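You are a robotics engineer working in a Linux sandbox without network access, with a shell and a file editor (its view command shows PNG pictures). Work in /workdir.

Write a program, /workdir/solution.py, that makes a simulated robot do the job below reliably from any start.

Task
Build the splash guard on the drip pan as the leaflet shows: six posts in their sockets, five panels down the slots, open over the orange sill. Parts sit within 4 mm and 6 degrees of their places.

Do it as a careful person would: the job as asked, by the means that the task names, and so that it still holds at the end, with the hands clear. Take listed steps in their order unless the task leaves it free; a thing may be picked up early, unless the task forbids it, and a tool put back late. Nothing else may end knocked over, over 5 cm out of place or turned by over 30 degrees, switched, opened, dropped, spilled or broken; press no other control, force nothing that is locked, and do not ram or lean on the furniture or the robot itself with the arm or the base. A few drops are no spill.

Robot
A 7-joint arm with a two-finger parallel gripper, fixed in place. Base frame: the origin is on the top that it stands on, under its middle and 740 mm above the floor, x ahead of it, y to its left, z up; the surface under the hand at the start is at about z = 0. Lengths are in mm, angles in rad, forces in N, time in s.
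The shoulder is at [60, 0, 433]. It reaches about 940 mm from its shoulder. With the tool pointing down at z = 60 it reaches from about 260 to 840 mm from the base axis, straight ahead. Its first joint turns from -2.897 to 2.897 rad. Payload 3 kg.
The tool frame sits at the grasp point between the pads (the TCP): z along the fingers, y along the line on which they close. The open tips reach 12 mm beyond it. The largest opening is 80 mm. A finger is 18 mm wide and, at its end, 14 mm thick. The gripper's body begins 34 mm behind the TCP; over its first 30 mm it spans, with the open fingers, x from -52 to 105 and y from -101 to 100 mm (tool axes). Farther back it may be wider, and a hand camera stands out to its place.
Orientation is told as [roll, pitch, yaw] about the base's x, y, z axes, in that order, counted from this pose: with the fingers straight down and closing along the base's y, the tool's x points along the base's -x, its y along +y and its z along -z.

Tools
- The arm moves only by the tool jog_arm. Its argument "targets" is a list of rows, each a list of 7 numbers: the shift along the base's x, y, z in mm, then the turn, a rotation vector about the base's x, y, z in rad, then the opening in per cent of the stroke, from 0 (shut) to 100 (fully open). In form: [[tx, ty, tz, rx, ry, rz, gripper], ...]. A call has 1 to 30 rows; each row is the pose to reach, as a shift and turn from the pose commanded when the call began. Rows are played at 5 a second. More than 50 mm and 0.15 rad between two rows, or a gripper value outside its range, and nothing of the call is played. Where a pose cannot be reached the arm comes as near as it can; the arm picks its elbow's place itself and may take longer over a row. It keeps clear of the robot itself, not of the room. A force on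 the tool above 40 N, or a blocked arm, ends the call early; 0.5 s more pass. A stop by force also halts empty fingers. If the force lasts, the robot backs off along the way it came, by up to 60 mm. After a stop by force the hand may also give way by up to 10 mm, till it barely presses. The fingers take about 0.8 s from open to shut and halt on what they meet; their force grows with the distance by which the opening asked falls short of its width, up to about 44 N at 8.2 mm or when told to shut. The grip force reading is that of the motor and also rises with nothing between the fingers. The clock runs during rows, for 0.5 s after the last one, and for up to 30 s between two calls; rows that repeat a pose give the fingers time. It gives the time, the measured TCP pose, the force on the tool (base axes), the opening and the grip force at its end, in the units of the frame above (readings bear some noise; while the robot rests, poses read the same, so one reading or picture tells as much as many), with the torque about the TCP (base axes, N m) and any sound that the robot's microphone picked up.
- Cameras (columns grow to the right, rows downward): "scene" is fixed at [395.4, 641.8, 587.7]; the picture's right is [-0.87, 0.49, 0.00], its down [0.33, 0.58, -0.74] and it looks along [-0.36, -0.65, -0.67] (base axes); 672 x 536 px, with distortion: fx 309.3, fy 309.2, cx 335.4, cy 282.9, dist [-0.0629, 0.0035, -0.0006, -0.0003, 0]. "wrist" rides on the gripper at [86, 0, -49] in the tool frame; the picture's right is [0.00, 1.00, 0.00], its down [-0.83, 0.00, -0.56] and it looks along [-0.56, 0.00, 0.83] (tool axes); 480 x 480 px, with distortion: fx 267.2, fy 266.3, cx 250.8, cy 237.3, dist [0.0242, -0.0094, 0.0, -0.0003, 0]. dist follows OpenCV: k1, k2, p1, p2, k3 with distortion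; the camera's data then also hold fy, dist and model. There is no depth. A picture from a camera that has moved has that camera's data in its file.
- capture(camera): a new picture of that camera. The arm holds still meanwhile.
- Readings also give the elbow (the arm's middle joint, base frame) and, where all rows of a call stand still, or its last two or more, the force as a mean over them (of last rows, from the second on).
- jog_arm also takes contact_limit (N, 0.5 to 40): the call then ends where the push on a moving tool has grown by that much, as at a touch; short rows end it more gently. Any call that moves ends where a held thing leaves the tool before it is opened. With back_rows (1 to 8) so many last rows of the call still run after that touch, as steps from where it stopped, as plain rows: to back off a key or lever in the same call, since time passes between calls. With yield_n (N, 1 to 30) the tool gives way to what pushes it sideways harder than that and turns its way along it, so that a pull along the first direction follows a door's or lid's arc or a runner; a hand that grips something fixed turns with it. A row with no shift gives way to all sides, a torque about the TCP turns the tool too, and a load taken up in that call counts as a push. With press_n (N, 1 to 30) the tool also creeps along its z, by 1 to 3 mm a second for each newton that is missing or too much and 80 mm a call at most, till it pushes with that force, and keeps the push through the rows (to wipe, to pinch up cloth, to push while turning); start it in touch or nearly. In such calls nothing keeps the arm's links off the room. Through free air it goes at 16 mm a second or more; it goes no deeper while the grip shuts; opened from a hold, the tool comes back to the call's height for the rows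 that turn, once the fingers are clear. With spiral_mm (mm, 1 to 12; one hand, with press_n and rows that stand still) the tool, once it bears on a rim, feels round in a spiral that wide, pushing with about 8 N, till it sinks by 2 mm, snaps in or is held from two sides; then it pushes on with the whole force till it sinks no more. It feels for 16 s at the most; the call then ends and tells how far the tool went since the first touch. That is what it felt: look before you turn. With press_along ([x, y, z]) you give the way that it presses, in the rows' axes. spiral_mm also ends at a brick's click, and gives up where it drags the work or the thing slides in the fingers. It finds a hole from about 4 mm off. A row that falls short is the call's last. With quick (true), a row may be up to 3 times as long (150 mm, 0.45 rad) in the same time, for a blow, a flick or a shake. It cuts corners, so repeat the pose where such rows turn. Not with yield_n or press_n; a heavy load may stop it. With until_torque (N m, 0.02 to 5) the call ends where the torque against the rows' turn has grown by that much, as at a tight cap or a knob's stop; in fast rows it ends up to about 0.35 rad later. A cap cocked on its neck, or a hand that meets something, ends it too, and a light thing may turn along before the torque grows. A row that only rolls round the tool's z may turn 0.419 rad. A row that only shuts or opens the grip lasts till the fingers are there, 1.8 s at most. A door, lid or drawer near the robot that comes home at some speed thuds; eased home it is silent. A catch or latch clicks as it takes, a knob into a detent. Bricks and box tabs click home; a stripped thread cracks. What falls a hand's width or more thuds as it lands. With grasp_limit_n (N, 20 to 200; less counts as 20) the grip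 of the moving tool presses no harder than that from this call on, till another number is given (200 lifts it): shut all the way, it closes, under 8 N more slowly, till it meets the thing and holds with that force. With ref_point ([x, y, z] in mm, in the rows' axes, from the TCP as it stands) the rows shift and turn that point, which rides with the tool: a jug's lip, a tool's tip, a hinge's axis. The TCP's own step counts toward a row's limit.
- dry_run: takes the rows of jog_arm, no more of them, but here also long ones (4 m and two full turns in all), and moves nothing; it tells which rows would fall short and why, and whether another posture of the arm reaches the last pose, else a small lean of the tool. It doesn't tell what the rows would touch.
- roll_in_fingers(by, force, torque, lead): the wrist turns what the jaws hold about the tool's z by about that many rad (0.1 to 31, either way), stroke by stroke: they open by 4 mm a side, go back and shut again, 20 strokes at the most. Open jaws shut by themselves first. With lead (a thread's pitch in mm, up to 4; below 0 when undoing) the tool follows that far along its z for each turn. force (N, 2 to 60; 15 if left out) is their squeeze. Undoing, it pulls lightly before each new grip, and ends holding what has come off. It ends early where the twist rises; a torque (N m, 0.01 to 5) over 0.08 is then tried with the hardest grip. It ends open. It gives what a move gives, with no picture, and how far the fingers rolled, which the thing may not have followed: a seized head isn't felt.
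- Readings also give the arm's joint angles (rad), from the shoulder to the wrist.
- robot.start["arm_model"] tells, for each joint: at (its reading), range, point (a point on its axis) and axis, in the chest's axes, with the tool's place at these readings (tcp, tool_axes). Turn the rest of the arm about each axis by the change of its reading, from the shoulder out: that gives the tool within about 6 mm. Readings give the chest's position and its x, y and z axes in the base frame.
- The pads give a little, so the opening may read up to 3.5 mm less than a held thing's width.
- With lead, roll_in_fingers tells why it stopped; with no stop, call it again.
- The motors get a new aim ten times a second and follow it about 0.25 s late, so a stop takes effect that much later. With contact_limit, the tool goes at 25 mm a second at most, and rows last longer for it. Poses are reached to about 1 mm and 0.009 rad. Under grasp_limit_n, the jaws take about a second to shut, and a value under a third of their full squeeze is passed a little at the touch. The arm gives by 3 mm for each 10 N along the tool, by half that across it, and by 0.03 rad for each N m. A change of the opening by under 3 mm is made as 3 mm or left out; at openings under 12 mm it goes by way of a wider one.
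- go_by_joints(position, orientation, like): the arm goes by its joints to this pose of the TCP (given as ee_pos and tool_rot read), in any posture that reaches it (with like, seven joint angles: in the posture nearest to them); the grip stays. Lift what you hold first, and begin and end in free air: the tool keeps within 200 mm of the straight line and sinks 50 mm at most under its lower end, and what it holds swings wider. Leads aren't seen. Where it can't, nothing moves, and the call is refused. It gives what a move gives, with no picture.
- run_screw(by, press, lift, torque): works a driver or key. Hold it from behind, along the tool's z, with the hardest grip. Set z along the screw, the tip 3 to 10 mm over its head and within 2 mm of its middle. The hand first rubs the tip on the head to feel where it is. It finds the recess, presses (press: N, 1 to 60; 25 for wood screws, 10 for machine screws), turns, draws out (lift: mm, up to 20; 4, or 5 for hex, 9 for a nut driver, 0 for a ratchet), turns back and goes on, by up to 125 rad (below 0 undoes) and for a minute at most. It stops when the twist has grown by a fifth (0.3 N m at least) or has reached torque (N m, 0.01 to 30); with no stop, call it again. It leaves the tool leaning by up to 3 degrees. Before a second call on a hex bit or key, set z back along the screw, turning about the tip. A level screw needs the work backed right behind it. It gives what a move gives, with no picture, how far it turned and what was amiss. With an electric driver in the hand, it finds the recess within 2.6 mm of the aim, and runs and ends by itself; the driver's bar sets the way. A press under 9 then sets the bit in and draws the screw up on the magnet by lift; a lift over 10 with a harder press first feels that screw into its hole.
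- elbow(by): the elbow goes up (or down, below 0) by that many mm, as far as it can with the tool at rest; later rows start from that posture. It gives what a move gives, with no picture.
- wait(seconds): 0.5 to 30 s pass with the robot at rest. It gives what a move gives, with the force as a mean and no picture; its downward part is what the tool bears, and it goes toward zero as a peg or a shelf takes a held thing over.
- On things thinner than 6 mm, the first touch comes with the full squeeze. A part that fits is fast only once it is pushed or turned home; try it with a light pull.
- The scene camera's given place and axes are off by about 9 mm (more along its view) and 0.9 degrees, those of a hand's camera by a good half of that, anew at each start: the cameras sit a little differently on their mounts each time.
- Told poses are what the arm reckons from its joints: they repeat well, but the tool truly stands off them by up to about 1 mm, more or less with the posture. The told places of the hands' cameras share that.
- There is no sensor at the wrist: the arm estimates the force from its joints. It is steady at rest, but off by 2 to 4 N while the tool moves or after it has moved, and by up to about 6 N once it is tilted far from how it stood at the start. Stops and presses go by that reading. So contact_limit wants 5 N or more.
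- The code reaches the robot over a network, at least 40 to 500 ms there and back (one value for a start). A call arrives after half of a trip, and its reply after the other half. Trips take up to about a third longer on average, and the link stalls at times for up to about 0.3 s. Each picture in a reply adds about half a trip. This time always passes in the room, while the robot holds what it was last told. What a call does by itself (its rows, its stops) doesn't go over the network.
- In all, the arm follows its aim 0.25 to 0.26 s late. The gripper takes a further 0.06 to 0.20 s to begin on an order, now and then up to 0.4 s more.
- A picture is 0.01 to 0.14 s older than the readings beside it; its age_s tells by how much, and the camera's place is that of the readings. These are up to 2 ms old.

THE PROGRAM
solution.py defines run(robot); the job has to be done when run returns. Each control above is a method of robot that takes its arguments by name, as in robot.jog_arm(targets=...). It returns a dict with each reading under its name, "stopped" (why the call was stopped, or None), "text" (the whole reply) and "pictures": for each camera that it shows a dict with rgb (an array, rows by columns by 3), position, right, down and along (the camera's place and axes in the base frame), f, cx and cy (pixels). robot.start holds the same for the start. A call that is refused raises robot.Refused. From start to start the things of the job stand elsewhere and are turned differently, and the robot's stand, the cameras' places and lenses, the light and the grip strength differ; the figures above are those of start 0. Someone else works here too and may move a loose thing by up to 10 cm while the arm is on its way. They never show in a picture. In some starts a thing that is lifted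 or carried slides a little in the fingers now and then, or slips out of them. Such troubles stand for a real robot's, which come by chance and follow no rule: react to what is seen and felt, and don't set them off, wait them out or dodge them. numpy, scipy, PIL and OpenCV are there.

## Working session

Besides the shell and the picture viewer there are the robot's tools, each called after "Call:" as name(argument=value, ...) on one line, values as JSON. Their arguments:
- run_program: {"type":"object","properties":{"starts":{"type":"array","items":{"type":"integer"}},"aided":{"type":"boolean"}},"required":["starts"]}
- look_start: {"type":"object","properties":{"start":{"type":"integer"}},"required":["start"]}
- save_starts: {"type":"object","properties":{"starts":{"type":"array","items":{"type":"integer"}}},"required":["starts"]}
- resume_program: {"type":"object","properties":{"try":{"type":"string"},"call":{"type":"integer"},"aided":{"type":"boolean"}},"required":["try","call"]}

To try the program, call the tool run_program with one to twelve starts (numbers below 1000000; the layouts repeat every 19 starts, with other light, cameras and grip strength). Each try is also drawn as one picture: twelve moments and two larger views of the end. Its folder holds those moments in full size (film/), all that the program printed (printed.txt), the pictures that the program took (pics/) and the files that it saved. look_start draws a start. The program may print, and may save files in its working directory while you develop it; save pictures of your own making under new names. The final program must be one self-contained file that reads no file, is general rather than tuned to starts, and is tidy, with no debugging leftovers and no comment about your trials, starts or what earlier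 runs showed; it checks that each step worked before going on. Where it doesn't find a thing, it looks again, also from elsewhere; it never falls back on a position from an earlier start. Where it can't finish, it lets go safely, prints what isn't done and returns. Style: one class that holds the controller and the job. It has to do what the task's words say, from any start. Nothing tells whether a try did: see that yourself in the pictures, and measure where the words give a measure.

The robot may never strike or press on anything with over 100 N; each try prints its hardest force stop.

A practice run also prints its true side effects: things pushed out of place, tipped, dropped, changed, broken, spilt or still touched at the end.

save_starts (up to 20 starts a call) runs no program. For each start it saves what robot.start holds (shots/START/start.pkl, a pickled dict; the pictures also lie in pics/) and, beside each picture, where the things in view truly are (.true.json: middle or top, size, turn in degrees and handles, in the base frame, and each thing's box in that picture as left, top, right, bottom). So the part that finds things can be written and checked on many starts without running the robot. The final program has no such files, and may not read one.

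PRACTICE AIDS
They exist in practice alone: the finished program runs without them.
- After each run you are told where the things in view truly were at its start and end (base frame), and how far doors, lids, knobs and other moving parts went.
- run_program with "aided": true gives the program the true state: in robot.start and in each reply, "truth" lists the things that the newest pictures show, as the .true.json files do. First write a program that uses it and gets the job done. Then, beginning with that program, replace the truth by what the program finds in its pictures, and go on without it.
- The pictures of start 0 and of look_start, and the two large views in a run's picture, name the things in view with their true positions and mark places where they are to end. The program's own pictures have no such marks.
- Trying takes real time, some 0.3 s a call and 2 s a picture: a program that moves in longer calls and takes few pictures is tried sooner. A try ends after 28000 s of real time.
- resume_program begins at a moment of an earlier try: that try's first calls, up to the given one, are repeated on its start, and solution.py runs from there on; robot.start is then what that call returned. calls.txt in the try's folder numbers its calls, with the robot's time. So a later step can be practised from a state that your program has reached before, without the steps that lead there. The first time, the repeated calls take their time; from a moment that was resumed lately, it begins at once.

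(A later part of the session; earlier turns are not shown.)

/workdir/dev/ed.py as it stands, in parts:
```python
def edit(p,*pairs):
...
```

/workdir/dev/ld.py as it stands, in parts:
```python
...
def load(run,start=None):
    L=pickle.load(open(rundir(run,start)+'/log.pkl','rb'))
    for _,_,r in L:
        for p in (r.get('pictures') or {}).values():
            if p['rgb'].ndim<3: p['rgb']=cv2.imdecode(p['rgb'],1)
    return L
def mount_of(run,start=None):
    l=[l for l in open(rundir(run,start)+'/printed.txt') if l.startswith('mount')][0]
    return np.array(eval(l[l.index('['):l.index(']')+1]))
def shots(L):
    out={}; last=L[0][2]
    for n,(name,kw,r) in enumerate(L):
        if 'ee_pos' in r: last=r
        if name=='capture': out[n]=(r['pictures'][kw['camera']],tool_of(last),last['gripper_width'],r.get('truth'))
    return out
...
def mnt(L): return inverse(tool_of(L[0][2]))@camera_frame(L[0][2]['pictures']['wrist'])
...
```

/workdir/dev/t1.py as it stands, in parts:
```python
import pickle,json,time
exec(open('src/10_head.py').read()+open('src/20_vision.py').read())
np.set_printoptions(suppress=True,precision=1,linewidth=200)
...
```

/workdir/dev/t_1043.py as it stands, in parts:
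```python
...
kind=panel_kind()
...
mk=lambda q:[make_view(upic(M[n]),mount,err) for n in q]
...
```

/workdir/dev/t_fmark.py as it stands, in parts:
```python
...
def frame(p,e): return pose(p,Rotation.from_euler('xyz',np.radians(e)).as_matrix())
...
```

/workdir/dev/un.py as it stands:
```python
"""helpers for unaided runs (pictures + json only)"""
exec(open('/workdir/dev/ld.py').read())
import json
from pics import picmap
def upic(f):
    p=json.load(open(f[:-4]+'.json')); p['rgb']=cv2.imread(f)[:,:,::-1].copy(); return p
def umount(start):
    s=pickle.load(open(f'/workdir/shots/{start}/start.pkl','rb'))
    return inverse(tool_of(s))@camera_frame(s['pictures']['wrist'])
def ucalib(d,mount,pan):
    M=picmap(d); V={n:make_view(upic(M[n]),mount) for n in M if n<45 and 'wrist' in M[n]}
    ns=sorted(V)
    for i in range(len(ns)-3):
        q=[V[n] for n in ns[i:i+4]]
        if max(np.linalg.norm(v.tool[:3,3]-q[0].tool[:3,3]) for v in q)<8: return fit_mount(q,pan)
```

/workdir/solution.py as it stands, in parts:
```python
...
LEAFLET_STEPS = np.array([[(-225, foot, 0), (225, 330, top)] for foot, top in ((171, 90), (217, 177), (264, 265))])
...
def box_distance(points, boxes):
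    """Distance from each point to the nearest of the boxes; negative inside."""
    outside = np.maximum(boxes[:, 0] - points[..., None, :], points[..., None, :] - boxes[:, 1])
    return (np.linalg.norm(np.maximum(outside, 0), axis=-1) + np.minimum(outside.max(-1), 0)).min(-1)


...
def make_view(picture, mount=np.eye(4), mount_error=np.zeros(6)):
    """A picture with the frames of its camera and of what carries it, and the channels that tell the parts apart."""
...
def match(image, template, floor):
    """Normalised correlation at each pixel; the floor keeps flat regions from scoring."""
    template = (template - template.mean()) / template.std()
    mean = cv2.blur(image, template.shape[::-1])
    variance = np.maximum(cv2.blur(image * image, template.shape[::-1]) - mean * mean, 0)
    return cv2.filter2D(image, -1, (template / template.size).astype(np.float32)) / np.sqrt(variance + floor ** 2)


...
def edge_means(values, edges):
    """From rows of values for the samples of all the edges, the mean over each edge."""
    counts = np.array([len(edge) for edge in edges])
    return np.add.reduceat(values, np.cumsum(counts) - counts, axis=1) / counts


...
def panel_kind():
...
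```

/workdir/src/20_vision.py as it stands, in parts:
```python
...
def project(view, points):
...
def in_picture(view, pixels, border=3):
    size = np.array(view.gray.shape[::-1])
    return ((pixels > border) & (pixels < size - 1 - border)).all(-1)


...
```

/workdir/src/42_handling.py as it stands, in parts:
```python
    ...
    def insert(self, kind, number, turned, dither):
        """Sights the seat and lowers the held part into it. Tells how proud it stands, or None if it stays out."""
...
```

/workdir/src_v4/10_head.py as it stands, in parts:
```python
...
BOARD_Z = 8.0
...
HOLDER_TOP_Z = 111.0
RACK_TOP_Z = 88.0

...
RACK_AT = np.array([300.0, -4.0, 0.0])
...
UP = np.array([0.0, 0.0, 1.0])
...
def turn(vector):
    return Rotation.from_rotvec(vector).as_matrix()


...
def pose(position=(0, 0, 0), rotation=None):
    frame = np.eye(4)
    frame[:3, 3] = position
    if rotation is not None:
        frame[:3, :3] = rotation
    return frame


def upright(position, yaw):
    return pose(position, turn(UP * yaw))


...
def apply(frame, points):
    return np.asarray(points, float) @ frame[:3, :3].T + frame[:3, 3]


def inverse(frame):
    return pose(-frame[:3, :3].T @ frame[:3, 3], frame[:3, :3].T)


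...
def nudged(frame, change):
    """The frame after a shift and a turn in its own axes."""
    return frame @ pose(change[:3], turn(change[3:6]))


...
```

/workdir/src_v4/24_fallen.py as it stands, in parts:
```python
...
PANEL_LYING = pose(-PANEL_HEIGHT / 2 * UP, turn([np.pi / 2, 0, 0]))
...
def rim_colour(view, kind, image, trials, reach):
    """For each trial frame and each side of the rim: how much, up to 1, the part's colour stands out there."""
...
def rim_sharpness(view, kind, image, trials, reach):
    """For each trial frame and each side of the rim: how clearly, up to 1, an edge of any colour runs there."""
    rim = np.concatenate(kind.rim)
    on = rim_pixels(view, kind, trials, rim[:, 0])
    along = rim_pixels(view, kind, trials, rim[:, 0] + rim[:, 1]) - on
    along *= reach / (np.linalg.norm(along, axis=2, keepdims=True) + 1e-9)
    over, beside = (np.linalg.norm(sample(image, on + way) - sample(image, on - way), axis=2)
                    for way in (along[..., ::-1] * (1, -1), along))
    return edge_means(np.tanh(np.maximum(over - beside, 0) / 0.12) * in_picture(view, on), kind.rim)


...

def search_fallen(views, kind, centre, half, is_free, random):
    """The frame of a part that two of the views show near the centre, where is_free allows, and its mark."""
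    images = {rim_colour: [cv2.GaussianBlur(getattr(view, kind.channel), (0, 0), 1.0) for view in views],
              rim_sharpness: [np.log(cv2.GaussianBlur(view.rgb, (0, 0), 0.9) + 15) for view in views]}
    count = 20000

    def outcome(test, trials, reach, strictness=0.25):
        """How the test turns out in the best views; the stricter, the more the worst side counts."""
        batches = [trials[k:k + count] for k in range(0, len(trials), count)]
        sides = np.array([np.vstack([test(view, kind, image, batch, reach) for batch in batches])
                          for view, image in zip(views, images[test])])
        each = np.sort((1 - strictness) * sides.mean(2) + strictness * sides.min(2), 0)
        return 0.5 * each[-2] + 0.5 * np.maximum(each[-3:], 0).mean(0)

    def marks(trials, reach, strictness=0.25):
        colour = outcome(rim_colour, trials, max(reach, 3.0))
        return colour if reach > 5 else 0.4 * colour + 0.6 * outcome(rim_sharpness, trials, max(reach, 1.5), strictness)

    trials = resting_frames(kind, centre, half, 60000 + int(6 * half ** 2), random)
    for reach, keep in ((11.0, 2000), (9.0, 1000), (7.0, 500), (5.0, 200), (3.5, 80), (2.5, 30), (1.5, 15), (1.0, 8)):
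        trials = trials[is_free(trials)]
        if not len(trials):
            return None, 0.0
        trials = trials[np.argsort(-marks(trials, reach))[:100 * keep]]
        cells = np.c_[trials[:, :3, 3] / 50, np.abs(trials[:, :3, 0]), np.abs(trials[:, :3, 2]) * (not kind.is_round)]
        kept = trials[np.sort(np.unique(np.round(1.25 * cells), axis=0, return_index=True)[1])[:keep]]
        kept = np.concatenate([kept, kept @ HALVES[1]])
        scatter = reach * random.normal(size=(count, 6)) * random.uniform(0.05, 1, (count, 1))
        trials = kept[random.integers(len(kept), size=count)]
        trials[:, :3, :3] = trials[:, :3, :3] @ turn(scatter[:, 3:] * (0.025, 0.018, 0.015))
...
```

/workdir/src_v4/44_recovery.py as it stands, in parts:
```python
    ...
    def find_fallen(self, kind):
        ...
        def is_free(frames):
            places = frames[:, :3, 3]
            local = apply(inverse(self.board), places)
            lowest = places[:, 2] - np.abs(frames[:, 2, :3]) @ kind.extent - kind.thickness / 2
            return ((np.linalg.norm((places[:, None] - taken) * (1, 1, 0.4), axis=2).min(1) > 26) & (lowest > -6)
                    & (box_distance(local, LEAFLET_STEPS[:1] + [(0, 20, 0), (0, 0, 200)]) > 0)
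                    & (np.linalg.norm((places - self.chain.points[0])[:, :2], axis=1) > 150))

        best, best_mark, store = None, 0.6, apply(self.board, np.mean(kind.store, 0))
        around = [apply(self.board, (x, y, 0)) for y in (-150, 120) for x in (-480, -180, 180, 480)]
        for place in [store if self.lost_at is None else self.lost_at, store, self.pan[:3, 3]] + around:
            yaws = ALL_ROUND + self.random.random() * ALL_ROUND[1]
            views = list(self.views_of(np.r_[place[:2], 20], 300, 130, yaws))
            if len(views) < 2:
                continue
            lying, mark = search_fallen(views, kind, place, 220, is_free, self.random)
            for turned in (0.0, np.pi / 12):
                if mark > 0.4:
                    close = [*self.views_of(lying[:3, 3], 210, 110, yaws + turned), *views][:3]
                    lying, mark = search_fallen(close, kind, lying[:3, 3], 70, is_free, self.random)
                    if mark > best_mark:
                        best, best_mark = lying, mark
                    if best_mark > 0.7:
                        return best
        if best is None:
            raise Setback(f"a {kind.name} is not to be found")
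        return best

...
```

```bash
cd /workdir && cat > dev/t_1043b.py <<'EOF'
__name__='x'
exec(open('/workdir/dev/t_1043.py').read())
f,m=search_fallen(mk([247,251,253]),kind,np.array([320.54,-60.55,326.82]),220,is_free,np.random.default_rng(0))
x=np.array([0.76,0.61,0.24]); z=np.array([-0.64,0.77,0.04]); f=pose((254.76,-56.54,60.89),Rotation.from_matrix(np.c_[x,np.cross(z,x),z]).as_matrix())
vs=mk([235,239,243,245,247,251]); ims=[np.log(cv2.GaussianBlur(v.rgb,(0,0),0.9)+15) for v in vs]
rg=np.random.default_rng(0)
for reach in (4,3,2,1.5,1,0.5):
    T=np.array([nudged(f,reach*rg.normal(size=6)*(0.8,.8,.8,.02,.02,.02)*rg.random()) for _ in range(4000)])
    sc=sum(rim_sharpness(v,kind,im,T,max(reach,1.5)).mean(1) for v,im in zip(vs,ims)); f=T[sc.argmax()]
print(f); pickle.dump(f,open('/tmp/f1043.pkl','wb'))
for n in [n for n in M if 230<n<640]:
    v=mk([n])[0]
    px=project(v,apply(f,np.concatenate(kind.rim)[:,0]))
    if not in_picture(v,px).all() or np.linalg.norm((v.frame-f)[:2,3])>190: continue
    c=rim_colour(v,kind,cv2.GaussianBlur(v.pale,(0,0),1.0),f[None],3.0)[0]; s=rim_sharpness(v,kind,np.log(cv2.GaussianBlur(v.rgb,(0,0),0.9)+15),f[None],2.5)[0]
    print(n,np.round(apply(inverse(f),v.frame[:3,3])),c,s)
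EOF
python3 dev/t_1043b.py; sed -n 1,60p dev/t_fs.py; cat dev/inject.py
```

```text
[  0.16  -5.88 -13.29  -0.01   0.01  -0.01] [479.83 173.21  32.  ] -127.0170225679596
[[  0.76   0.15  -0.63 255.76]
 [  0.6    0.19   0.78 -58.13]
 [  0.24  -0.97   0.06  60.  ]
 [  0.     0.     0.     1.  ]]
239 [ 133. -252. -162.] [ 0.76 -0.15 -0.71  0.79] [0.89 0.98 0.82 0.96]
251 [ 205. -229.  -65.] [ 0.74 -0.91 -0.88  0.56] [1.   0.91 0.93 0.99]
339 [ 239. -218.  -34.] [ 0.33 -0.87 -0.82  0.12] [0.99 0.9  0.94 0.86]
343 [  24. -278. -140.] [ 0.76  0.73 -0.92  0.98] [0.84 0.7  0.98 0.73]
352 [ 205. -229.  -62.] [ 0.74 -0.91 -0.81  0.65] [1.   0.91 0.94 0.98]
440 [ 204. -228.  -54.] [ 0.71 -0.91 -0.78  0.63] [1.   0.99 0.94 0.99]
446 [ 165. -194.  -32.] [ 0.22 -0.86 -0.91  0.13] [0.94 0.93 0.94 0.84]
448 [  74. -222. -108.] [ 0.24  0.01 -0.99  0.73] [0.9  0.98 1.   0.56]
450 [ 170. -190.   -3.] [ 0.   -0.36 -0.1   0.02] [1.   0.92 1.   1.  ]
452 [ 101. -212. -101.] [ 0.34  0.09 -0.99  0.67] [0.92 0.98 0.94 0.68]
454 [ -18. -240.  -89.] [ 0.29  0.51 -1.    0.77] [0.83 0.91 1.   0.55]
532 [ 238. -219.  -43.] [ 0.66 -0.66 -0.71  0.37] [1.   0.82 0.94 1.  ]
534 [  83. -264. -164.] [ 0.83  0.81 -0.93  0.88] [0.86 0.54 0.87 0.7 ]
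540 [ 168. -184.   -4.] [-0.01 -0.46 -0.25  0.12] [1.   0.92 1.   1.  ]
542 [  96. -207.  -99.] [ 0.29  0.04 -0.99  0.69] [0.93 0.99 1.   0.69]
544 [ -22. -235.  -82.] [ 0.31  0.53 -1.    0.75] [0.85 0.91 1.   0.57]
546 [ 163. -190.  -37.] [ 0.22 -0.97 -0.89  0.33] [0.87 0.98 0.94 0.8 ]
548 [  69. -218. -110.] [ 0.24 -0.04 -0.99  0.71] [0.88 0.99 1.   0.54]
557 [ 204. -231.  -94.] [ 0.86 -0.86 -0.89  0.68] [0.99 0.93 0.91 0.96]
639 [  28. -248.  -59.] [ 0.04 -0.07 -0.09 -0.2 ] [0.25 0.23 0.32 0.32]
import os; os.environ['OMP_NUM_THREADS']='1'
exec(open('/workdir/dev/ld.py').read())
import time
cv2.setNumThreads(1)
F=pickle.load(open('/tmp/fset.pkl','rb')); kind=panel_kind(); CS=0.15; RS=5; RM=1.5; ST=0.5; CELL=40; WP=0.4; STAGES=tuple((r,k,20000) for r,k in ((11.0, 2000), (9.0, 1000), (7.0, 500), (5.0, 200), (3.5, 80), (2.5, 30), (1.5, 15), (1.0, 8)))
for a in sys.argv[1:]: exec(a)
res=[]; t=time.process_time()
for o in F:
    if o['tag'] in('33_21@15','33_21@30','34_21@15','34_21@30','34_21@171','30_36@169','30_36@64','30_36@158','30_36@190','30_36@120','30_36@235','30_36@223'): continue
    V=[make_view(p,*o['mount']) for p in o['pics']]
    far=V[0].frame[2,3]>280
    c=np.mean([v.frame[:3,3]+(130 if far else 110)*-v.tool[:3,0] for v in V[:3 if far else 1]],0)
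    if not far: c=np.array(o['found'][0])
    board=upright((*o['board']['centre'][:2],0),np.radians(o['board']['yaw']))
    taken=np.array([x['centre'] for x in o['parts'] if not 3<x['tilt']<177]+[(0,0,-999)])
    def is_free(frames):
        places = frames[:, :3, 3]; local = apply(inverse(board), places)
        lowest = places[:, 2] - np.abs(frames[:, 2, :3]) @ kind.extent - kind.thickness / 2
        return ((np.linalg.norm((places[:, None] - taken) * (1, 1, 0.4), axis=2).min(1) > 26) & (lowest > -6) & (box_distance(local, LEAFLET_STEPS[:1] + [(0, 20, 0), (0, 0, 200)]) > 0))
    f,mk=search_fallen(V,kind,c,220 if far else 50,is_free,np.random.default_rng(0))
    loose=[x for x in o['parts'] if 3<x['tilt']<177 and np.abs(np.array(x['centre'])-c)[:2].max()<(220 if far else 50)]
    err=np.linalg.norm(np.array(loose[0]['centre'])-f[:3,3]) if loose else None
    res.append((o['tag'],far,mk,err,f))
print(sys.argv[1:],f'{(time.process_time()-t)/len(res):.1f}s each')
print(' true :',' '.join(f"{g}{'F' if far else 'C'}:{mk:.2f}/{e:.0f}" for g,far,mk,e,f in res if e is not None))
print(' false:',' '.join(f"{g.split('@')[1]}{'F' if far else 'C'}:{mk:.2f}" for g,far,mk,e,f in res if e is None))
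class _Done(BaseException): pass
def _inject():
    G=GuardBuilder; glide,install=G.glide,G.install; n=[0]
    def g(s,*t,**o):
        import sys
        if s.held and len(t)==2 and sys._getframe(1).f_code.co_name=='fetch':
            for d in DROPS:
                if d[0]==s.held.kind.name and d[1]==len(s.held.kind.placed):
                    DROPS.remove(d)
                    if len(d)==2:
                        way=(sys._getframe(1).f_locals['seat']-t[1])[:3,3]@s.board[:3,:3]*RNG.uniform(.1,.9)
                        d+=(100,*way[:2]) if RNG.random()<.4 else (RNG.uniform(55,90),*(RNG.uniform(4,12)*heading(RNG.uniform(0,7)))[:2])
                    print('DROP',d[:2],np.round(d[2:]))
                    f=min(1,d[2]/100); top=pose(t[0][:3,3]*(1-f)+t[1][:3,3]*f,t[1][:3,:3])
                    end=shifted(top,s.board[:3,:3]@(d[3],d[4],0))
                    s.jog(t[0],top)
                    if np.hypot(d[3],d[4])>110:
                        ends=[pose(end[:3,3],turn(UP*a)@turn(s.board[:3,0]*(d+(0,))[5])@end[:3,:3]) for a in (0,.5,-.5)]; end=ends[s.travel_to_best([[e] for e in ends])]
                    rows=s.as_rows(s.rows_to([end],15)+[end]*4)
                    for r in rows[-6:]: r[6]=min(100,(s.held.kind.thickness+6)/.8)
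                    s.note(s.robot.jog_arm(targets=rows)); s.aim=s.tool; s.jog(shifted(s.aim,UP*max(0,215-s.aim[2,3]))); s.set_opening(0); raise Setback('DEV DROP')
        return glide(s,*t,**o)
    def i(s,number):
        r=install(s,number); n[0]+=1
        if n[0]>=STOP: raise _Done
        return r
    G.glide,G.install=g,i
    def loud(f):
        def w(s):
            try: return f(s)
            except (ValueError,cv2.error):
                import traceback; print(traceback.format_exc()); raise
        return w
    G.step,G.regain_footing=loud(G.step),loud(G.regain_footing)
def run(robot):
    global RNG,DROPS
    RNG=np.random.default_rng(int(robot.start['pictures']['wrist']['rgb'].sum()))
    DROPS=[(d,int(RNG.integers(6 if d=='post' else 5))) if isinstance(d,str) else d for d in DROPS]
    _inject()
    try:
        if not RESUME: return GuardBuilder(robot).build()
        b=restore(robot,*RESUME); b.opening=0 if b.width<2 else b.opening
        if 'experiment' in globals(): return experiment(b)
        b.regain_footing(); b.build()
    except _Done: print('STOPPED')
```

```bash
cd /workdir && ls -la /tmp/fset.pkl dev/pset.pkl; cat dev/mk_fset.py; python3 - <<'EOF'
import sys; sys.path.insert(0,'dev')
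from ed import edit
edit('src/10_head.py',('RACK_TOP_Z = 88.0','RACK_TOP_Z, RACK_PITCH = 88.0, 48.0'))
edit('src/24_fallen.py',
('''def search_fallen(views, kind, centre, half, is_free, random):
    """The frame of a part that two of the views show near the centre, where is_free allows, and its mark."""
''','''def askew_frames(kind, rack, count, random):
    """A spread of the ways in which a panel may stick askew in a slot of the rack."""
    frames = np.tile(np.eye(4), (count, 1, 1))
    frames[:, :3, :3] = turn(random.normal(0, (0.05, 0.25, 0.02), (count, 3))) @ PANEL_LYING[:3, :3]
    frames[:, :3, 3] = random.normal(BOARD_Z * UP, (12, 4, 3), (count, 3))
    frames[:, 1, 3] += RACK_PITCH * random.integers(-2, 3, count)
    frames[:, 2, 3] += np.abs(frames[:, 2, :3]) @ kind.extent
    return rack @ frames


def search_fallen(views, kind, centre, half, hints, is_free, random):
    """The frame of a part that two of the views show near the centre, where is_free allows, and its mark.

    The first rounds go by colour alone. The hints are likely frames; they join once the edges count too.
    """
'''),
('''    def marks(trials, reach, strictness=0.25):
        colour = outcome(rim_colour, trials, max(reach, 3.0))
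        return colour if reach > 5 else 0.4 * colour + 0.6 * outcome(rim_sharpness, trials, max(reach, 1.5), strictness)
''','''    def marks(trials, reach, strictness=0.25):
        colour = outcome(rim_colour, trials, max(reach, 3.0))
        if reach > 5:
            return colour
        sharpness = outcome(rim_sharpness, trials, max(reach, 1.5), strictness)
        return 0.4 * np.maximum(colour, sharpness - 0.5) + 0.6 * sharpness
'''),
('''        trials = trials[is_free(trials)]
''','''        if reach == 5:
            trials = np.concatenate([trials, hints])
        trials = trials[is_free(trials)]
'''))
edit('src/44_recovery.py',
('''        for place in [store if self.lost_at''','''        askew = askew_frames(kind, self.board @ pose(RACK_AT), 20000 * (kind is self.panels), self.random)
        for place in [store if self.lost_at'''),
('place, 220, is_free','place, 220, askew, is_free'),
('lying[:3, 3], 70, is_free','lying[:3, 3], 70, [lying], is_free'))
EOF
cat > dev/t_1043c.py <<'EOF'
__name__='x'
exec(open('/workdir/dev/t_1043.py').read())
B=[t for t in json.load(open('/workdir/shots/1043/pics/000_scene.true.json')) if 'kit board' in t['name']][0]
board=upright((*B['centre'][:2],0),np.radians(B['yaw'])); true=pickle.load(open('/tmp/f1043.pkl','rb')); print(inverse(board@pose(RACK_AT))@true)
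c=np.array([320.54,-60.55,326.82])
for q in ([239,243,245],[247,251,253],[235,239,251],[245,247,251],[446,448,239],[450,452,454],[540,542,544]):
    for seed in range(2):
        rg=np.random.default_rng(seed)
        a=(c,220,askew_frames(kind,board@pose(RACK_AT),20000,rg)) if q[0]<400 else (true[:3,3],70,[nudged(true,rg.normal(size=6)*(2,2,2,.02,.02,.02))])
        f,m=search_fallen(mk(q),kind,*a,is_free,rg); print(q,(f-true)[:3,3],f[:3,0],f[:3,2],round(m,2))
EOF
python3 dev/t_1043c.py
```

```text
-rw-r--r-- 1 agent agent 150866274 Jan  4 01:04 dev/pset.pkl
"""collects view sets of search_fallen calls -> /tmp/fset.pkl"""
exec(open('/workdir/dev/ld.py').read())
import re,os
out=[]
ORIG={30:(27,36),31:(19,21),32:(27,34),33:(19,21),34:(19,21),28:(12,6),29:(20,31)}
for d in sorted(glob.glob('/workdir/runs/0[3-9]*')):
    run=int(os.path.basename(d)[:3]); st=int(d.split('start')[1]); txt=open(d+'/printed.txt').read()
    if 'search_fallen' not in txt or not os.path.exists(d+'/log.pkl'): continue
    L=load(run,st)
    try: me=mount_of(*ORIG.get(run,(run,st)))
    except IndexError:
        me=np.array(eval(open(d+'/solution.py').read().split('RESUME=')[1].split('\n')[0])[2]) if os.path.exists(d+'/solution.py') else None
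    if me is None: continue
    if 'ee_pos' not in L[0][2] or 'wrist' not in L[0][2]['pictures']: m=mnt(load(*ORIG[run]))
    else: m=mnt(L)
    S=shots(L); T={}
    for _,_,r in L:
        for x in r.get('truth') or []: T[x['name']]=x
    k=0
    for l in txt.split('\n'):
        g=re.match(r'search_fallen@(\d+) n=(\d) \((\[.*?\]), (\[.*?\])\) mark ([\d.]+)',l)
        if not g: continue
        n,c=int(g[1]),int(g[2]); ns=[x for x in S if x<=n][-c:]
        parts={tuple(x['centre']):x for j in ns for x in S[j][3] or [] if 'guard panel' in x['name']}
        k+=1
        if run in (30,33,34) and k>(24 if run==30 else 2) and not (run==34 and k in (5,6,7,8)): continue
        out.append(dict(tag=f'{run}_{st}@{n}',pics=[S[j][0] for j in ns],mount=(m,me),found=(eval(g[3]),eval(g[4]),float(g[5])),parts=list(parts.values()),
                        board=T['splash guard kit board'],pan=T['hexagonal drip pan']))
pickle.dump(out,open('/tmp/fset.pkl','wb'))
for o in out:
    loose=[(x['centre'],x['tilt'],x['yaw']) for x in o['parts'] if 3<x['tilt']<177]
    print(o['tag'],o['found'],loose[:1])
[  0.16  -5.88 -13.29  -0.01   0.01  -0.01] [479.83 173.21  32.  ] -127.0170225679596ls: cannot access '/tmp/fset.pkl': No such file or directory
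Traceback (most recent call last):
  File "/workdir/dev/t_1043c.py", line 3, in <module>
    B=[t for t in json.load(open('/workdir/shots/1043/pics/000_scene.true.json')) if 'kit board' in t['name']][0]
                                                                                                    ~^^^^^^^^
TypeError: string indices must be integers, not 'str'
```

```bash
cd /workdir && sed -i "s|000_scene.true.json')) if|000_scene.true.json'))['things'] if|" dev/t_1043c.py && python3 dev/t_1043c.py; grep -l search_fallen runs/*/printed.txt | while read f; do d=$(dirname $f); [ -f $d/log.pkl ] && echo -n "$(basename $d):$(grep -c ^search_fallen $f) "; done; cat dev/footer.py
```

```text
[  0.16  -5.88 -13.29  -0.01   0.01  -0.01] [479.83 173.21  32.  ] -127.0170225679596
[[ -0.96  -0.24  -0.11  -6.99]
 [  0.12  -0.03  -0.99 -89.42]
 [  0.24  -0.97   0.06  60.  ]
 [  0.     0.     0.     1.  ]]
[239, 243, 245] [0.43 1.05 4.1 ] [0.75 0.62 0.24] [-0.64  0.77  0.01] 0.65
[239, 243, 245] [-5.27  1.31 -0.43] [-0.76 -0.62 -0.17] [-0.65  0.75  0.12] 0.53
[247, 251, 253] [-0.75  1.17  2.06] [0.75 0.62 0.24] [-0.64  0.77  0.02] 0.46
[247, 251, 253] [-1.06  1.43 -0.19] [-0.76 -0.62 -0.23] [-0.64  0.77  0.03] 0.47
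[235, 239, 251] [ 0.63 -0.39  0.97] [-0.76 -0.6  -0.23] [-0.63  0.78  0.05] 0.62
[235, 239, 251] [-0.62  0.83  3.15] [0.74 0.63 0.23] [ 0.64 -0.77  0.01] 0.65
[245, 247, 251] [-1.01  1.29  5.58] [-0.74 -0.64 -0.2 ] [-0.66  0.75  0.06] 0.63
[245, 247, 251] [-0.36  1.69  2.03] [-0.74 -0.62 -0.25] [-0.65  0.76  0.01] 0.58
[446, 448, 239] [-45.65  53.05  30.41] [-0.63  0.08 -0.77] [-0.77  0.04  0.64] 0.73
[446, 448, 239] [-50.65   9.41  27.19] [0.65 0.05 0.76] [-0.76 -0.    0.65] 0.68
[450, 452, 454] [-0.27  1.02  1.71] [-0.75 -0.63 -0.23] [-0.64  0.77  0.01] 0.61
[450, 452, 454] [-0.05  1.07  1.22] [0.75 0.62 0.23] [-0.64  0.77  0.01] 0.6
[540, 542, 544] [-0.02  1.13  3.6 ] [-0.75 -0.62 -0.24] [-0.64  0.77  0.  ] 0.62
[540, 542, 544] [ 0.36 -0.44  1.1 ] [-0.76 -0.58 -0.28] [-0.62  0.79  0.05] 0.54
028_start6:2 029_start31:12 031_start21:2 032_start34:2 036_start59:2 037_start43:6 042_start49:6 043_start38:4 045_start59:2 046_start59:11 051_start102:21 053_start111:25 054_start111:2 055_start117:4 055_start118:10 055_start119:20 055_start120:4 055_start121:22 055_start122:2 055_start123:24 055_start124:4 056_start125:2 056_start127:16 056_start128:2 056_start129:35 056_start130:2 056_start131:4 056_start133:12 056_start138:32 058_start127:150 059_start127:4 060_start138:2 061_start138:4 063_start133:8 068_start1024:20 069_start1024:3 070_start1024:20 071_start1024:22 072_start1024:26 074_start1024:18 075_start1024:12 078_start1035:188 

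import pickle as _pk, time as _tm, traceback as _tb
class _Spy:
    def __init__(s, robot):
        s._r = robot; s.start = robot.start; s.Refused = robot.Refused; s._log = [('start', {}, dict(robot.start))]; s._n = 0; s._notes = []
    def __getattr__(s, name):
        def f(**kw):
            try: r = getattr(s._r, name)(**kw)
            except s.Refused as e:
                print(f'  #REFUSED {name} {np.round(kw.get("like",[]),2)} {e}'); raise
            s._n += 1; s._log.append((name, kw, dict(r)))
            if 'ee_pos' in r:
                x = ''
                if name == 'go_by_joints': x = f" dq={np.abs(np.array(kw['like'])-r['joint angles']).max():.2f}"
                odd = [l for l in r['text'].split('\n') if any(w in l for w in ('leant', 'sound', 'heard', 'short', 'slid', 'left'))]
                print(f"  #{s._n} {name[:3]} t={r['time']} p={r['ee_pos']} F={r['wrist_force']} w={r['gripper_width']} q={np.round(r['joint angles'],2).tolist()}{x} {(r['stopped'] or '')[:60]}")
                if name == 'elbow': print('ELBOW', s._n, kw)
                if odd: print('ODD', s._n, odd)
            else:
                print(f"  #{s._n} {name} {r['text'] if name!='capture' else kw}")
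                if r.get('would fall short'): print('DRY', s._n, r['text'][:150])
            return r
        return f
def _trace(spy):
    G = GuardBuilder
    def wrap(owner, name, say):
        get, put = (globals().get, globals().__setitem__) if owner is None else (lambda n: getattr(owner, n, None), lambda n, v: setattr(owner, n, v))
        old = get(name)
        if old is None: return
        def new(*a, **k):
            before = {x: getattr(a[0], x) for x in ('pan', 'board')} if owner else None
            r = old(*a, **k)
            try:
                t = say(r, before, *a, **k)
                if t: print(f'{name}@{spy._n}', t)
            except Exception: print(_tb.format_exc())
            return r
        put(name, new)
    r1 = lambda x: np.round(np.asarray(x, float), 1).tolist()
    def rel(a, b):
        d = inverse(a) @ b; return f'{r1(d[:3,3])} {r1(np.degrees(turn_vector(d[:3,:3])))}'
    def held(r, _, view, kind, h):
        spy._notes.append(('held', spy._n, h, r[0])); low = np.array([0, 0, -90.])
        return f'top {r1(r[0][:3,3]-h[:3,3])} low {r1(apply(r[0],low)-apply(h,low))} share {r[1]:.2f} tilt {np.degrees(np.arctan2(h[0,2],-h[2,2])):.0f} x {h[0,3]:.0f}'
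    def loc(r, _, view, frame, half):
        if __import__('sys')._getframe(2).f_code.co_name in ('fetch', 'install'): return 'NONE' if r is None else rel(frame, r)
    wrap(None, 'fit_held', held)
    wrap(None, 'locate_post', loc); wrap(None, 'locate_panel', loc)
    wrap(G, 'calibrate', lambda r, b, s: print('mount', s.mount_error.round(4).tolist(), s.pan[:3,3].round(2), np.degrees(yaw_of(s.pan))))
    wrap(G, 'sight_corners', lambda r, b, s, *a: ' '.join(f'{k}:{r1((p-apply(s.pan,SOCKET_PLACES[k]))[:2])}' for k, p in r.items()) or 'none')
    wrap(G, 'find_pan', lambda r, b, s, *a: rel(b['pan'], s.pan))
    for n in ('survey_holder', 'survey_rack'): wrap(G, n, lambda r, b, s, *a: str([r1((inverse(s.board) @ f)[:2,3]) for f in r]))
    wrap(G, 'lower', lambda r, b, s, *a, **k: f'press {r-OVERSHOOT:.1f}' if a[1:]==(14,) else ''); wrap(G, 'insert', lambda r, b, s, *a: 'OUT' if r is None else f'proud {r:.1f}'); wrap(G, 'put_back', lambda *a: 'done'); wrap(G, 'inspect', lambda r, b, s: f'{s.posts.placed} {s.panels.placed}')
    def done(r, b, s, number):
        return f'== {"panel" if s.panels.placed else "post"} {number}'
    def truth(name):
        T = [x for _, _, r in spy._log[-12:] for x in r.get('truth') or [] if name in x['name'] and 3 < x['tilt'] < 177]
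        return T and (T[-1]['centre'], T[-1]['tilt'], T[-1]['yaw'])
    wrap(None, 'search_fallen', lambda r, b, views, kind, *a: f"n={len(views)} {r[0] is not None and (r1(r[0][:3,3]), r1(np.degrees(Rotation.from_matrix(r[0][:3,:3]).as_euler('xyz'))))} mark {r[1]:.2f} truth {truth(kind.name)}")
    for n in ('pinch', 'stand_up', 'drag', 'shove', 'set_down', 'deepen'): wrap(G, n, lambda r, b, s, *a: f'w={s.width}')
    wrap(G, 'install', done)
_run = run
def run(robot):
    np.set_printoptions(suppress=True, precision=3, linewidth=200)
    spy = _Spy(robot); _trace(spy); t = _tm.process_time()
    try: _run(spy)
    except Exception: print(_tb.format_exc())
    finally:
        for i, (_n, _k, _r) in enumerate(spy._log):
            for _p in (_r.get('pictures') or {}).values() if i else ():
                _p['rgb'] = cv2.imencode('.jpg', _p['rgb'], [cv2.IMWRITE_JPEG_QUALITY, 98, cv2.IMWRITE_JPEG_SAMPLING_FACTOR, cv2.IMWRITE_JPEG_SAMPLING_FACTOR_444])[1]
        _pk.dump(spy._log, open('log.pkl', 'wb')); _pk.dump(spy._notes, open('notes.pkl', 'wb'))
    print('cpu', round(_tm.process_time() - t)); print(' ' * 3000)
```

```bash
cd /workdir && cat > dev/t_1043d.py <<'EOF'
__name__='x'
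exec(open('/workdir/dev/t_1043.py').read())
true=pickle.load(open('/tmp/f1043.pkl','rb')); rg=np.random.default_rng(0); q=[446,448,239]
f,m=search_fallen(mk(q),kind,true[:3,3],70,[nudged(true,rg.normal(size=6)*(2,2,2,.02,.02,.02))],is_free,rg)
ims=[]
for v in mk(q+[450,452,454]):
    im=cv2.resize(np.clip(v.rgb[:,:,::-1]*1.3,0,255).astype(np.uint8),None,fx=2,fy=2)
    for fr,col in ((f,(0,0,255)),(true,(0,255,0))):
        for p in project(v,apply(fr,np.concatenate(kind.rim)[:,0])): cv2.circle(im,tuple((2*p+.5).astype(int)),1,col,-1)
    c=np.clip((2*project(v,true[:3,3])).astype(int),250,710); ims.append(im[c[1]-200:c[1]+200,c[0]-250:c[0]+250])
cv2.imwrite('/tmp/a.png',np.vstack([np.hstack(ims[:3]),np.hstack(ims[3:])]))
EOF
python3 dev/t_1043d.py
```

```text
[  0.16  -5.88 -13.29  -0.01   0.01  -0.01] [479.83 173.21  32.  ] -127.0170225679596
```

View /tmp/a.png

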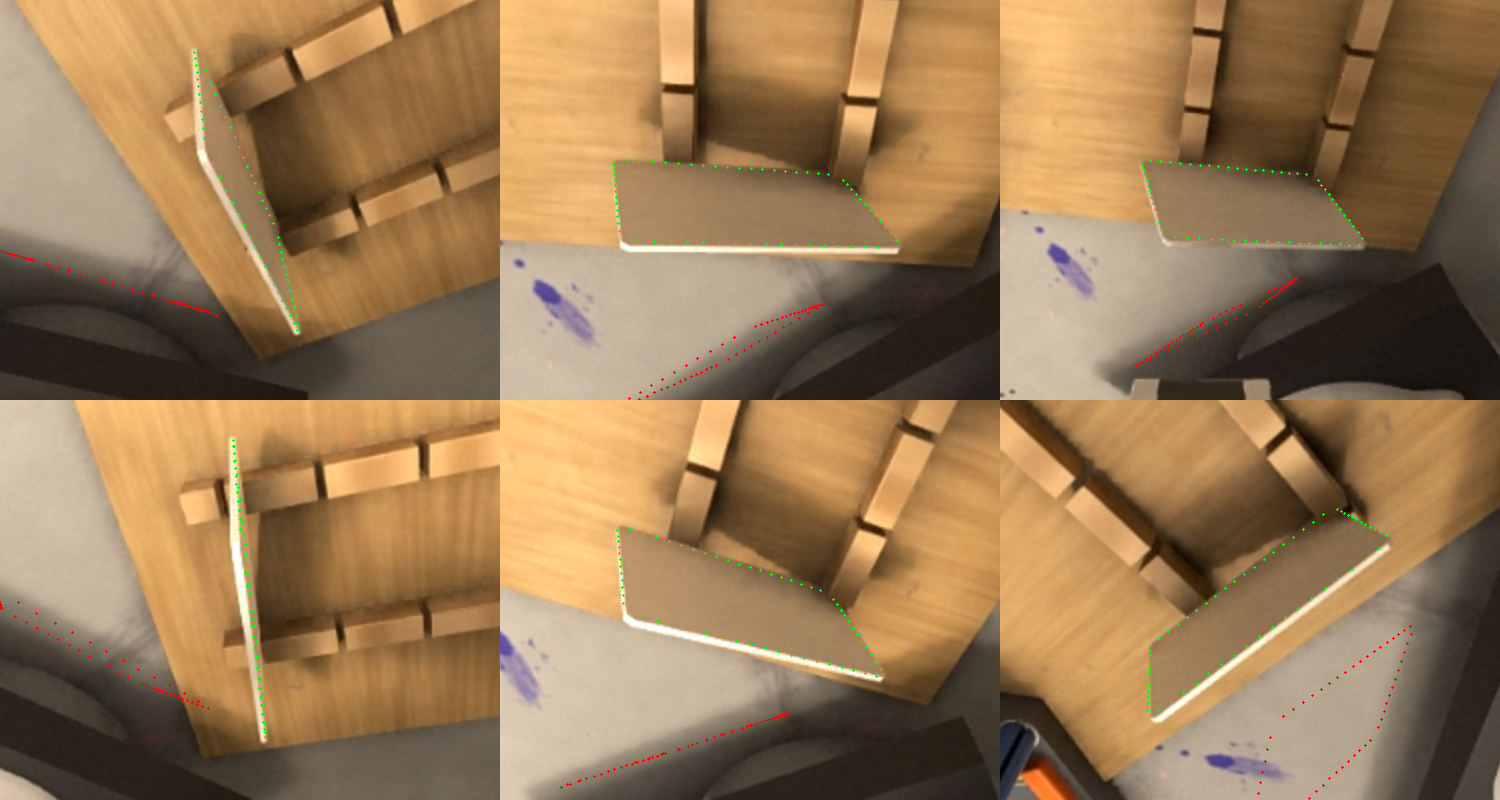

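```bash
cd /workdir && python3 - <<'EOF'
import sys; sys.path.insert(0,'dev')
from ed import edit
edit('src/24_fallen.py',
('(0.05, 0.25, 0.02)','(0.05, 0.25, 0.07)'),
('''    """For each trial frame and each side of the rim: how clearly, up to 1, an edge of any colour runs there."""
''','''    """For each trial frame and each side of the rim: how clearly, up to 1, an edge of any colour runs there.

    A flat part that is seen edge-on would fit any line, so it counts for less.
    """
    sight = trials[:, :3, 3] - view.frame[:3, 3]
    facing = np.abs((sight * trials[:, :3, 2]).sum(1, keepdims=True)) / np.linalg.norm(sight, axis=1, keepdims=True)
    weight = 1.0 if kind.is_round else np.minimum(0.5 + 3 * facing, 1)
'''),
('''    return edge_means(np.tanh(np.maximum(over''','''    return weight * edge_means(np.tanh(np.maximum(over'''))
EOF
cat > dev/mk_fset2.py <<'EOF'
exec(open('/workdir/dev/ld.py').read())
import re,os
out=[]
for d in sorted(glob.glob('/workdir/runs/0[3-9]*')):
    run=int(os.path.basename(d)[:3]); st=d.split('start')[1]; txt=open(d+'/printed.txt').read()
    if run<36 or 'search_fallen' not in txt or not os.path.exists(d+'/log.pkl'): continue
    L=load(run,st)
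    try: me=mount_of(run,st)
    except IndexError: me=np.array(eval(open(d+'/solution.py').read().split('RESUME=')[1].split('\n')[0])[2])
    try: m=mnt(L)
    except KeyError: print('skip',d); continue
    S=shots(L); T={}
    for _,_,r in L:
        for x in r.get('truth') or []: T[x['name']]=x
    if not T: continue
    k=0
    for l in txt.split('\n'):
        g=re.match(r'search_fallen@(\d+) n=(\d) \((\[.*?\]), (\[.*?\])\) mark ([\d.]+)',l)
        if not g: continue
        n,c=int(g[1]),int(g[2]); ns=[x for x in S if x<=n][-c:]; k+=1
        if abs(eval(g[4])[0])<0.05 or k>(14 if run in(58,78) else 6) or (k%3==0 and run not in(58,78)): continue
        parts={tuple(x['centre']):x for j in ns for x in S[j][3] or [] if 'guard panel' in x['name']}
        out.append(dict(tag=f'{run}_{st}@{n}',pics=[S[j][0] for j in ns],mount=(m,me),found=(eval(g[3]),eval(g[4]),float(g[5])),parts=list(parts.values()),board=T['splash guard kit board']))
pickle.dump(out,open('/tmp/fset.pkl','wb')); print(len(out))
EOF
python3 dev/mk_fset2.py
cat > dev/t_fs2.py <<'EOF'
import os; os.environ['OMP_NUM_THREADS']='1'
exec(open('/workdir/dev/ld.py').read())
cv2.setNumThreads(1); OLD=sys.argv[1]=='old'
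if OLD: exec(open('/workdir/src_v4/24_fallen.py').read())
F=pickle.load(open('/tmp/fset.pkl','rb')); kind=panel_kind(); res=[]
for o in F:
    V=[make_view(p,*o['mount']) for p in o['pics']]
    far=V[-1].frame[2,3]>305
    c=V[-1].frame[:3,3]-(130 if far else 110)*V[-1].tool[:3,0]
    board=upright((*o['board']['centre'][:2],0),np.radians(o['board']['yaw']))
    taken=np.array([x['centre'] for x in o['parts'] if not 3<x['tilt']<177]+[(0,0,-999)])
    def is_free(frames):
        places = frames[:, :3, 3]; local = apply(inverse(board), places)
        lowest = places[:, 2] - np.abs(frames[:, 2, :3]) @ kind.extent - kind.thickness / 2
        return ((np.linalg.norm((places[:, None] - taken) * (1, 1, 0.4), axis=2).min(1) > 26) & (lowest > -6) & (box_distance(local, LEAFLET_STEPS[:1] + [(0, 20, 0), (0, 0, 200)]) > 0)& (np.linalg.norm(places[:,:2]-(60,0),axis=1)>150))
    rg=np.random.default_rng(0)
    f,mk=search_fallen(V,kind,c,220 if far else 70,*([] if OLD else [askew_frames(kind,board@pose(RACK_AT),20000 if far else 0,rg)]),is_free,rg)
    loose=[x for x in o['parts'] if 3<x['tilt']<177]
    err=min([np.linalg.norm(np.array(x['centre'])-f[:3,3]) for x in loose]+[999])
    res.append((o['tag'],far,mk,err))
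pickle.dump(res,open(f'/tmp/res_{sys.argv[1]}.pkl','wb'))
EOF
(python3 dev/t_fs2.py old & python3 dev/t_fs2.py new; wait); cat > dev/t_fs3.py <<'EOF'
import pickle
a,b=(pickle.load(open(f'/tmp/res_{x}.pkl','rb')) for x in('old','new'))
print(' | '.join(f"{x[0]}{'F' if x[1] else 'C'} {x[2]:.2f}/{x[3]:.0f}>{y[2]:.2f}/{y[3]:.0f}" for x,y in zip(a,b)))
EOF
python3 dev/t_fs3.py
```

```text
111
Still running in the background as job /tmp/bash_jobs.1000/cdc7c98eac2f (pid 11999).
```

```bash
cat /tmp/bash_jobs.1000/cdc7c98eac2f/stdout /tmp/bash_jobs.1000/cdc7c98eac2f/stderr; cd /workdir; python3 dev/t_1043c.py
```

```text
111
36_59@64F 0.44/999>0.40/999 | 36_59@78C 0.39/999>0.32/999 | 37_43@44F 1.00/2>1.00/2 | 37_43@55C 1.00/1>1.00/1 | 37_43@90C 1.00/1>1.00/1 | 37_43@123F 1.00/2>1.00/2 | 42_49@11F 0.98/2>0.98/2 | 42_49@17C 0.99/2>0.99/2 | 42_49@47C 0.99/2>0.99/2 | 42_49@64F 1.00/2>1.00/1 | 43_38@13F 1.00/2>1.00/2 | 43_38@19C 1.00/2>1.00/2 | 43_38@53C 1.00/1>1.00/1 | 45_59@46F 0.22/999>0.26/999 | 45_59@52C 0.21/999>0.22/999 | 46_59@44F 0.92/4>0.93/2 | 46_59@50C 0.94/0>0.94/0 | 46_59@92C 0.94/0>0.94/1 | 46_59@133F 0.94/1>0.94/1 | 51_102@137F 0.50/999>0.43/999 | 51_102@143C 0.38/999>0.30/999 | 51_102@160F 0.57/999>0.38/999 | 51_102@166F 0.43/999>0.30/999 | 55_122@256F 1.00/1>1.00/2 | 55_122@262C 1.00/1>1.00/1 | 56_125@238F 1.00/1>1.00/2 | 56_125@247C 1.00/1>1.00/1 | 56_127@251F 0.76/1>0.78/5 | 56_127@257C 0.73/4>0.72/4 | 56_127@292C 0.66/4>0.54/9 | 56_127@319F 0.93/4>0.92/4 | 56_128@282F 1.00/2>1.00/3 | 56_128@286C 1.00/1>1.00/1 | 56_129@276F 0.80/3>0.79/3 | 56_129@282C 0.64/2>0.64/2 | 56_129@296F 0.52/364>0.38/357 | 56_129@303F 0.80/1>0.84/1 | 56_130@242F 1.00/2>1.00/1 | 56_130@248C 1.00/1>1.00/1 | 56_131@269F 1.00/0>1.00/2 | 56_131@276C 1.00/1>1.00/1 | 56_131@299C 1.00/1>1.00/1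 | 56_133@252F 1.00/2>1.00/2 | 56_133@258C 1.00/1>1.00/1 | 56_133@291C 1.00/1>1.00/1 | 56_133@321F 1.00/3>1.00/2 | 58_127@16F 0.93/7>0.90/5 | 58_127@22C 0.66/1>0.66/1 | 58_127@91F 1.00/1>1.00/1 | 58_127@97C 1.00/2>1.00/2 | 58_127@124F 1.00/2>1.00/2 | 58_127@130C 1.00/1>1.00/1 | 58_127@190F 0.38/444>0.28/212 | 58_127@195C 0.22/423>0.21/422 | 58_127@204F 0.33/443>0.33/443 | 58_127@211F 0.51/98>0.55/218 | 58_127@218C 0.33/151>0.33/151 | 58_127@224F 0.55/165>0.36/243 | 58_127@230C 0.34/143>0.35/147 | 58_127@239F 0.48/333>0.29/245 | 59_127@16F 0.89/3>0.90/4 | 59_127@22C 0.69/1>0.69/1 | 59_127@67C 1.00/1>1.00/1 | 60_138@70F 0.94/5>0.96/6 | 60_138@76C 0.72/2>0.72/3 | 61_138@54F 0.92/5>0.70/7 | 61_138@60C 0.52/13>0.52/13 | 61_138@112C 1.00/1>1.00/1 | 63_133@17F 1.00/2>1.00/2 | 63_133@23C 1.00/1>1.00/1 | 63_133@47C 0.93/3>0.93/3 | 63_133@65F 0.99/3>0.99/2 | 68_1024@19F 0.69/3>0.70/2 | 68_1024@27C 0.97/1>0.97/1 | 68_1024@84C 0.33/306>0.33/306 | 68_1024@133C 0.33/306>0.33/306 | 69_1024@22F 0.33/2>0.33/2 | 69_1024@30F 0.83/1>0.82/2 | 70_1024@19F 0.67/5>0.68/5 | 70_1024@27C 0.97/2>0.97/2 | 70_1024@63C 0.98/1>0.98/1 | 70_1024@80F 1.00/1>1.00/1 | 71_1024@19F 0.69/1>0.69/1 | 71_1024@27C 0.97/1>0.97/1 | 71_1024@53C 0.98/1>0.98/1 | 71_1024@70F 1.00/1>1.00/1 | 72_1024@17F 0.50/275>0.37/307 | 72_1024@27F 0.36/306>0.36/306 | 72_1024@39C 0.99/2>0.99/2 | 72_1024@52F 0.99/1>0.99/1 | 74_1024@17F 0.51/278>0.36/306 | 74_1024@36C 0.35/291>0.33/305 | 74_1024@46F 0.53/86>0.54/88 | 75_1024@17F 0.51/266>0.37/306 | 75_1024@27F 0.36/306>0.35/306 | 75_1024@39C 0.99/1>0.99/1 | 75_1024@58F 0.98/2>0.98/2 | 78_1035@316F 0.20/405>0.28/369 | 78_1035@316F 0.20/405>0.28/369 | 78_1035@316F 0.20/405>0.28/369 | 78_1035@325F 0.46/237>0.36/260 | 78_1035@365C 0.32/243>0.31/243 | 78_1035@379C 0.27/258>0.30/304 | 78_1035@387F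 0.49/262>0.48/262 | 78_1035@393C 0.46/298>0.24/212 | 78_1035@402C 0.53/307>0.33/333 | 78_1035@408F 0.31/143>0.31/120 | 78_1035@414C 0.46/253>0.43/254 | 78_1035@420C 0.36/195>0.36/165 | 78_1035@429F 0.52/308>0.30/368 | 78_1035@435C 0.53/304>0.36/344
[  0.16  -5.88 -13.29  -0.01   0.01  -0.01] [479.83 173.21  32.  ] -127.0170225679596
[[ -0.96  -0.24  -0.11  -6.99]
 [  0.12  -0.03  -0.99 -89.42]
 [  0.24  -0.97   0.06  60.  ]
 [  0.     0.     0.     1.  ]]
[239, 243, 245] [0.59 1.   4.31] [-0.74 -0.63 -0.24] [-0.65  0.76  0.01] 0.65
[239, 243, 245] [0.21 1.12 4.2 ] [-0.74 -0.63 -0.23] [-0.65  0.76  0.01] 0.64
[247, 251, 253] [-0.25  1.41  1.24] [0.75 0.63 0.22] [-0.65  0.76  0.03] 0.47
[247, 251, 253] [-0.79  1.35 -0.53] [0.75 0.61 0.24] [-0.63  0.77  0.02] 0.47
[235, 239, 251] [-0.27 -0.41  2.7 ] [-0.76 -0.6  -0.26] [-0.62  0.79  0.01] 0.66
[235, 239, 251] [-0.15 -0.99  3.46] [-0.76 -0.59 -0.27] [-0.61  0.79  0.01] 0.65
[245, 247, 251] [-0.54  0.87  3.83] [0.74 0.63 0.23] [-0.65  0.76  0.  ] 0.63
[245, 247, 251] [0.2  0.22 5.31] [0.75 0.62 0.22] [-0.64  0.77  0.  ] 0.62
[446, 448, 239] [-1.14  0.23  1.83] [0.75 0.62 0.24] [-0.64  0.77  0.01] 0.64
[446, 448, 239] [1.15 0.87 3.78] [0.74 0.61 0.27] [ 0.64 -0.77  0.  ] 0.62
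[450, 452, 454] [-0.05  0.89  3.34] [0.75 0.62 0.24] [ 0.64 -0.77  0.01] 0.61
[450, 452, 454] [-0.44  0.96  1.76] [0.75 0.63 0.21] [ 0.64 -0.77  0.01] 0.59
[540, 542, 544] [-0.11  1.47  1.46] [-0.74 -0.62 -0.24] [ 0.64 -0.77  0.01] 0.56
[540, 542, 544] [-0.1   1.46  1.63] [-0.74 -0.62 -0.24] [ 0.64 -0.77  0.01] 0.56
```

```bash
cd /workdir && python3 - <<'EOF'
import sys; sys.path.insert(0,'dev')
from ed import edit
edit('src/44_recovery.py',('None, 0.6, apply','None, 0.5, apply'),('best_mark > 0.7','best_mark > 0.65'))
EOF
python3 dev/wrap.py; python3 dev/mk.py; cat dev/sh.py
```

```text
DROPS=[]
STOP=99
RESUME=None
"""brief log: only the best fit_held per picture"""
import sys,re
best=None;n=0
for l in open(sys.argv[1]+'/printed.txt'):
    if l.startswith('  #') or re.match('sight_corners|locate_|search_fallen',l) or not l.strip(): continue
    if l.startswith('fit_held'):
        k=l.split()[0]; m=float(l.split('share')[1].split()[0])
        if best and best[0]!=k: print(best[2],f'({n})'); best=None
        if not best: n=0
        n+=1
        if not best or m>best[1]: best=(k,m,l.strip())
        continue
    if best: print(best[2],f'({n})'); best=None
    print(l.strip()[:130])
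```

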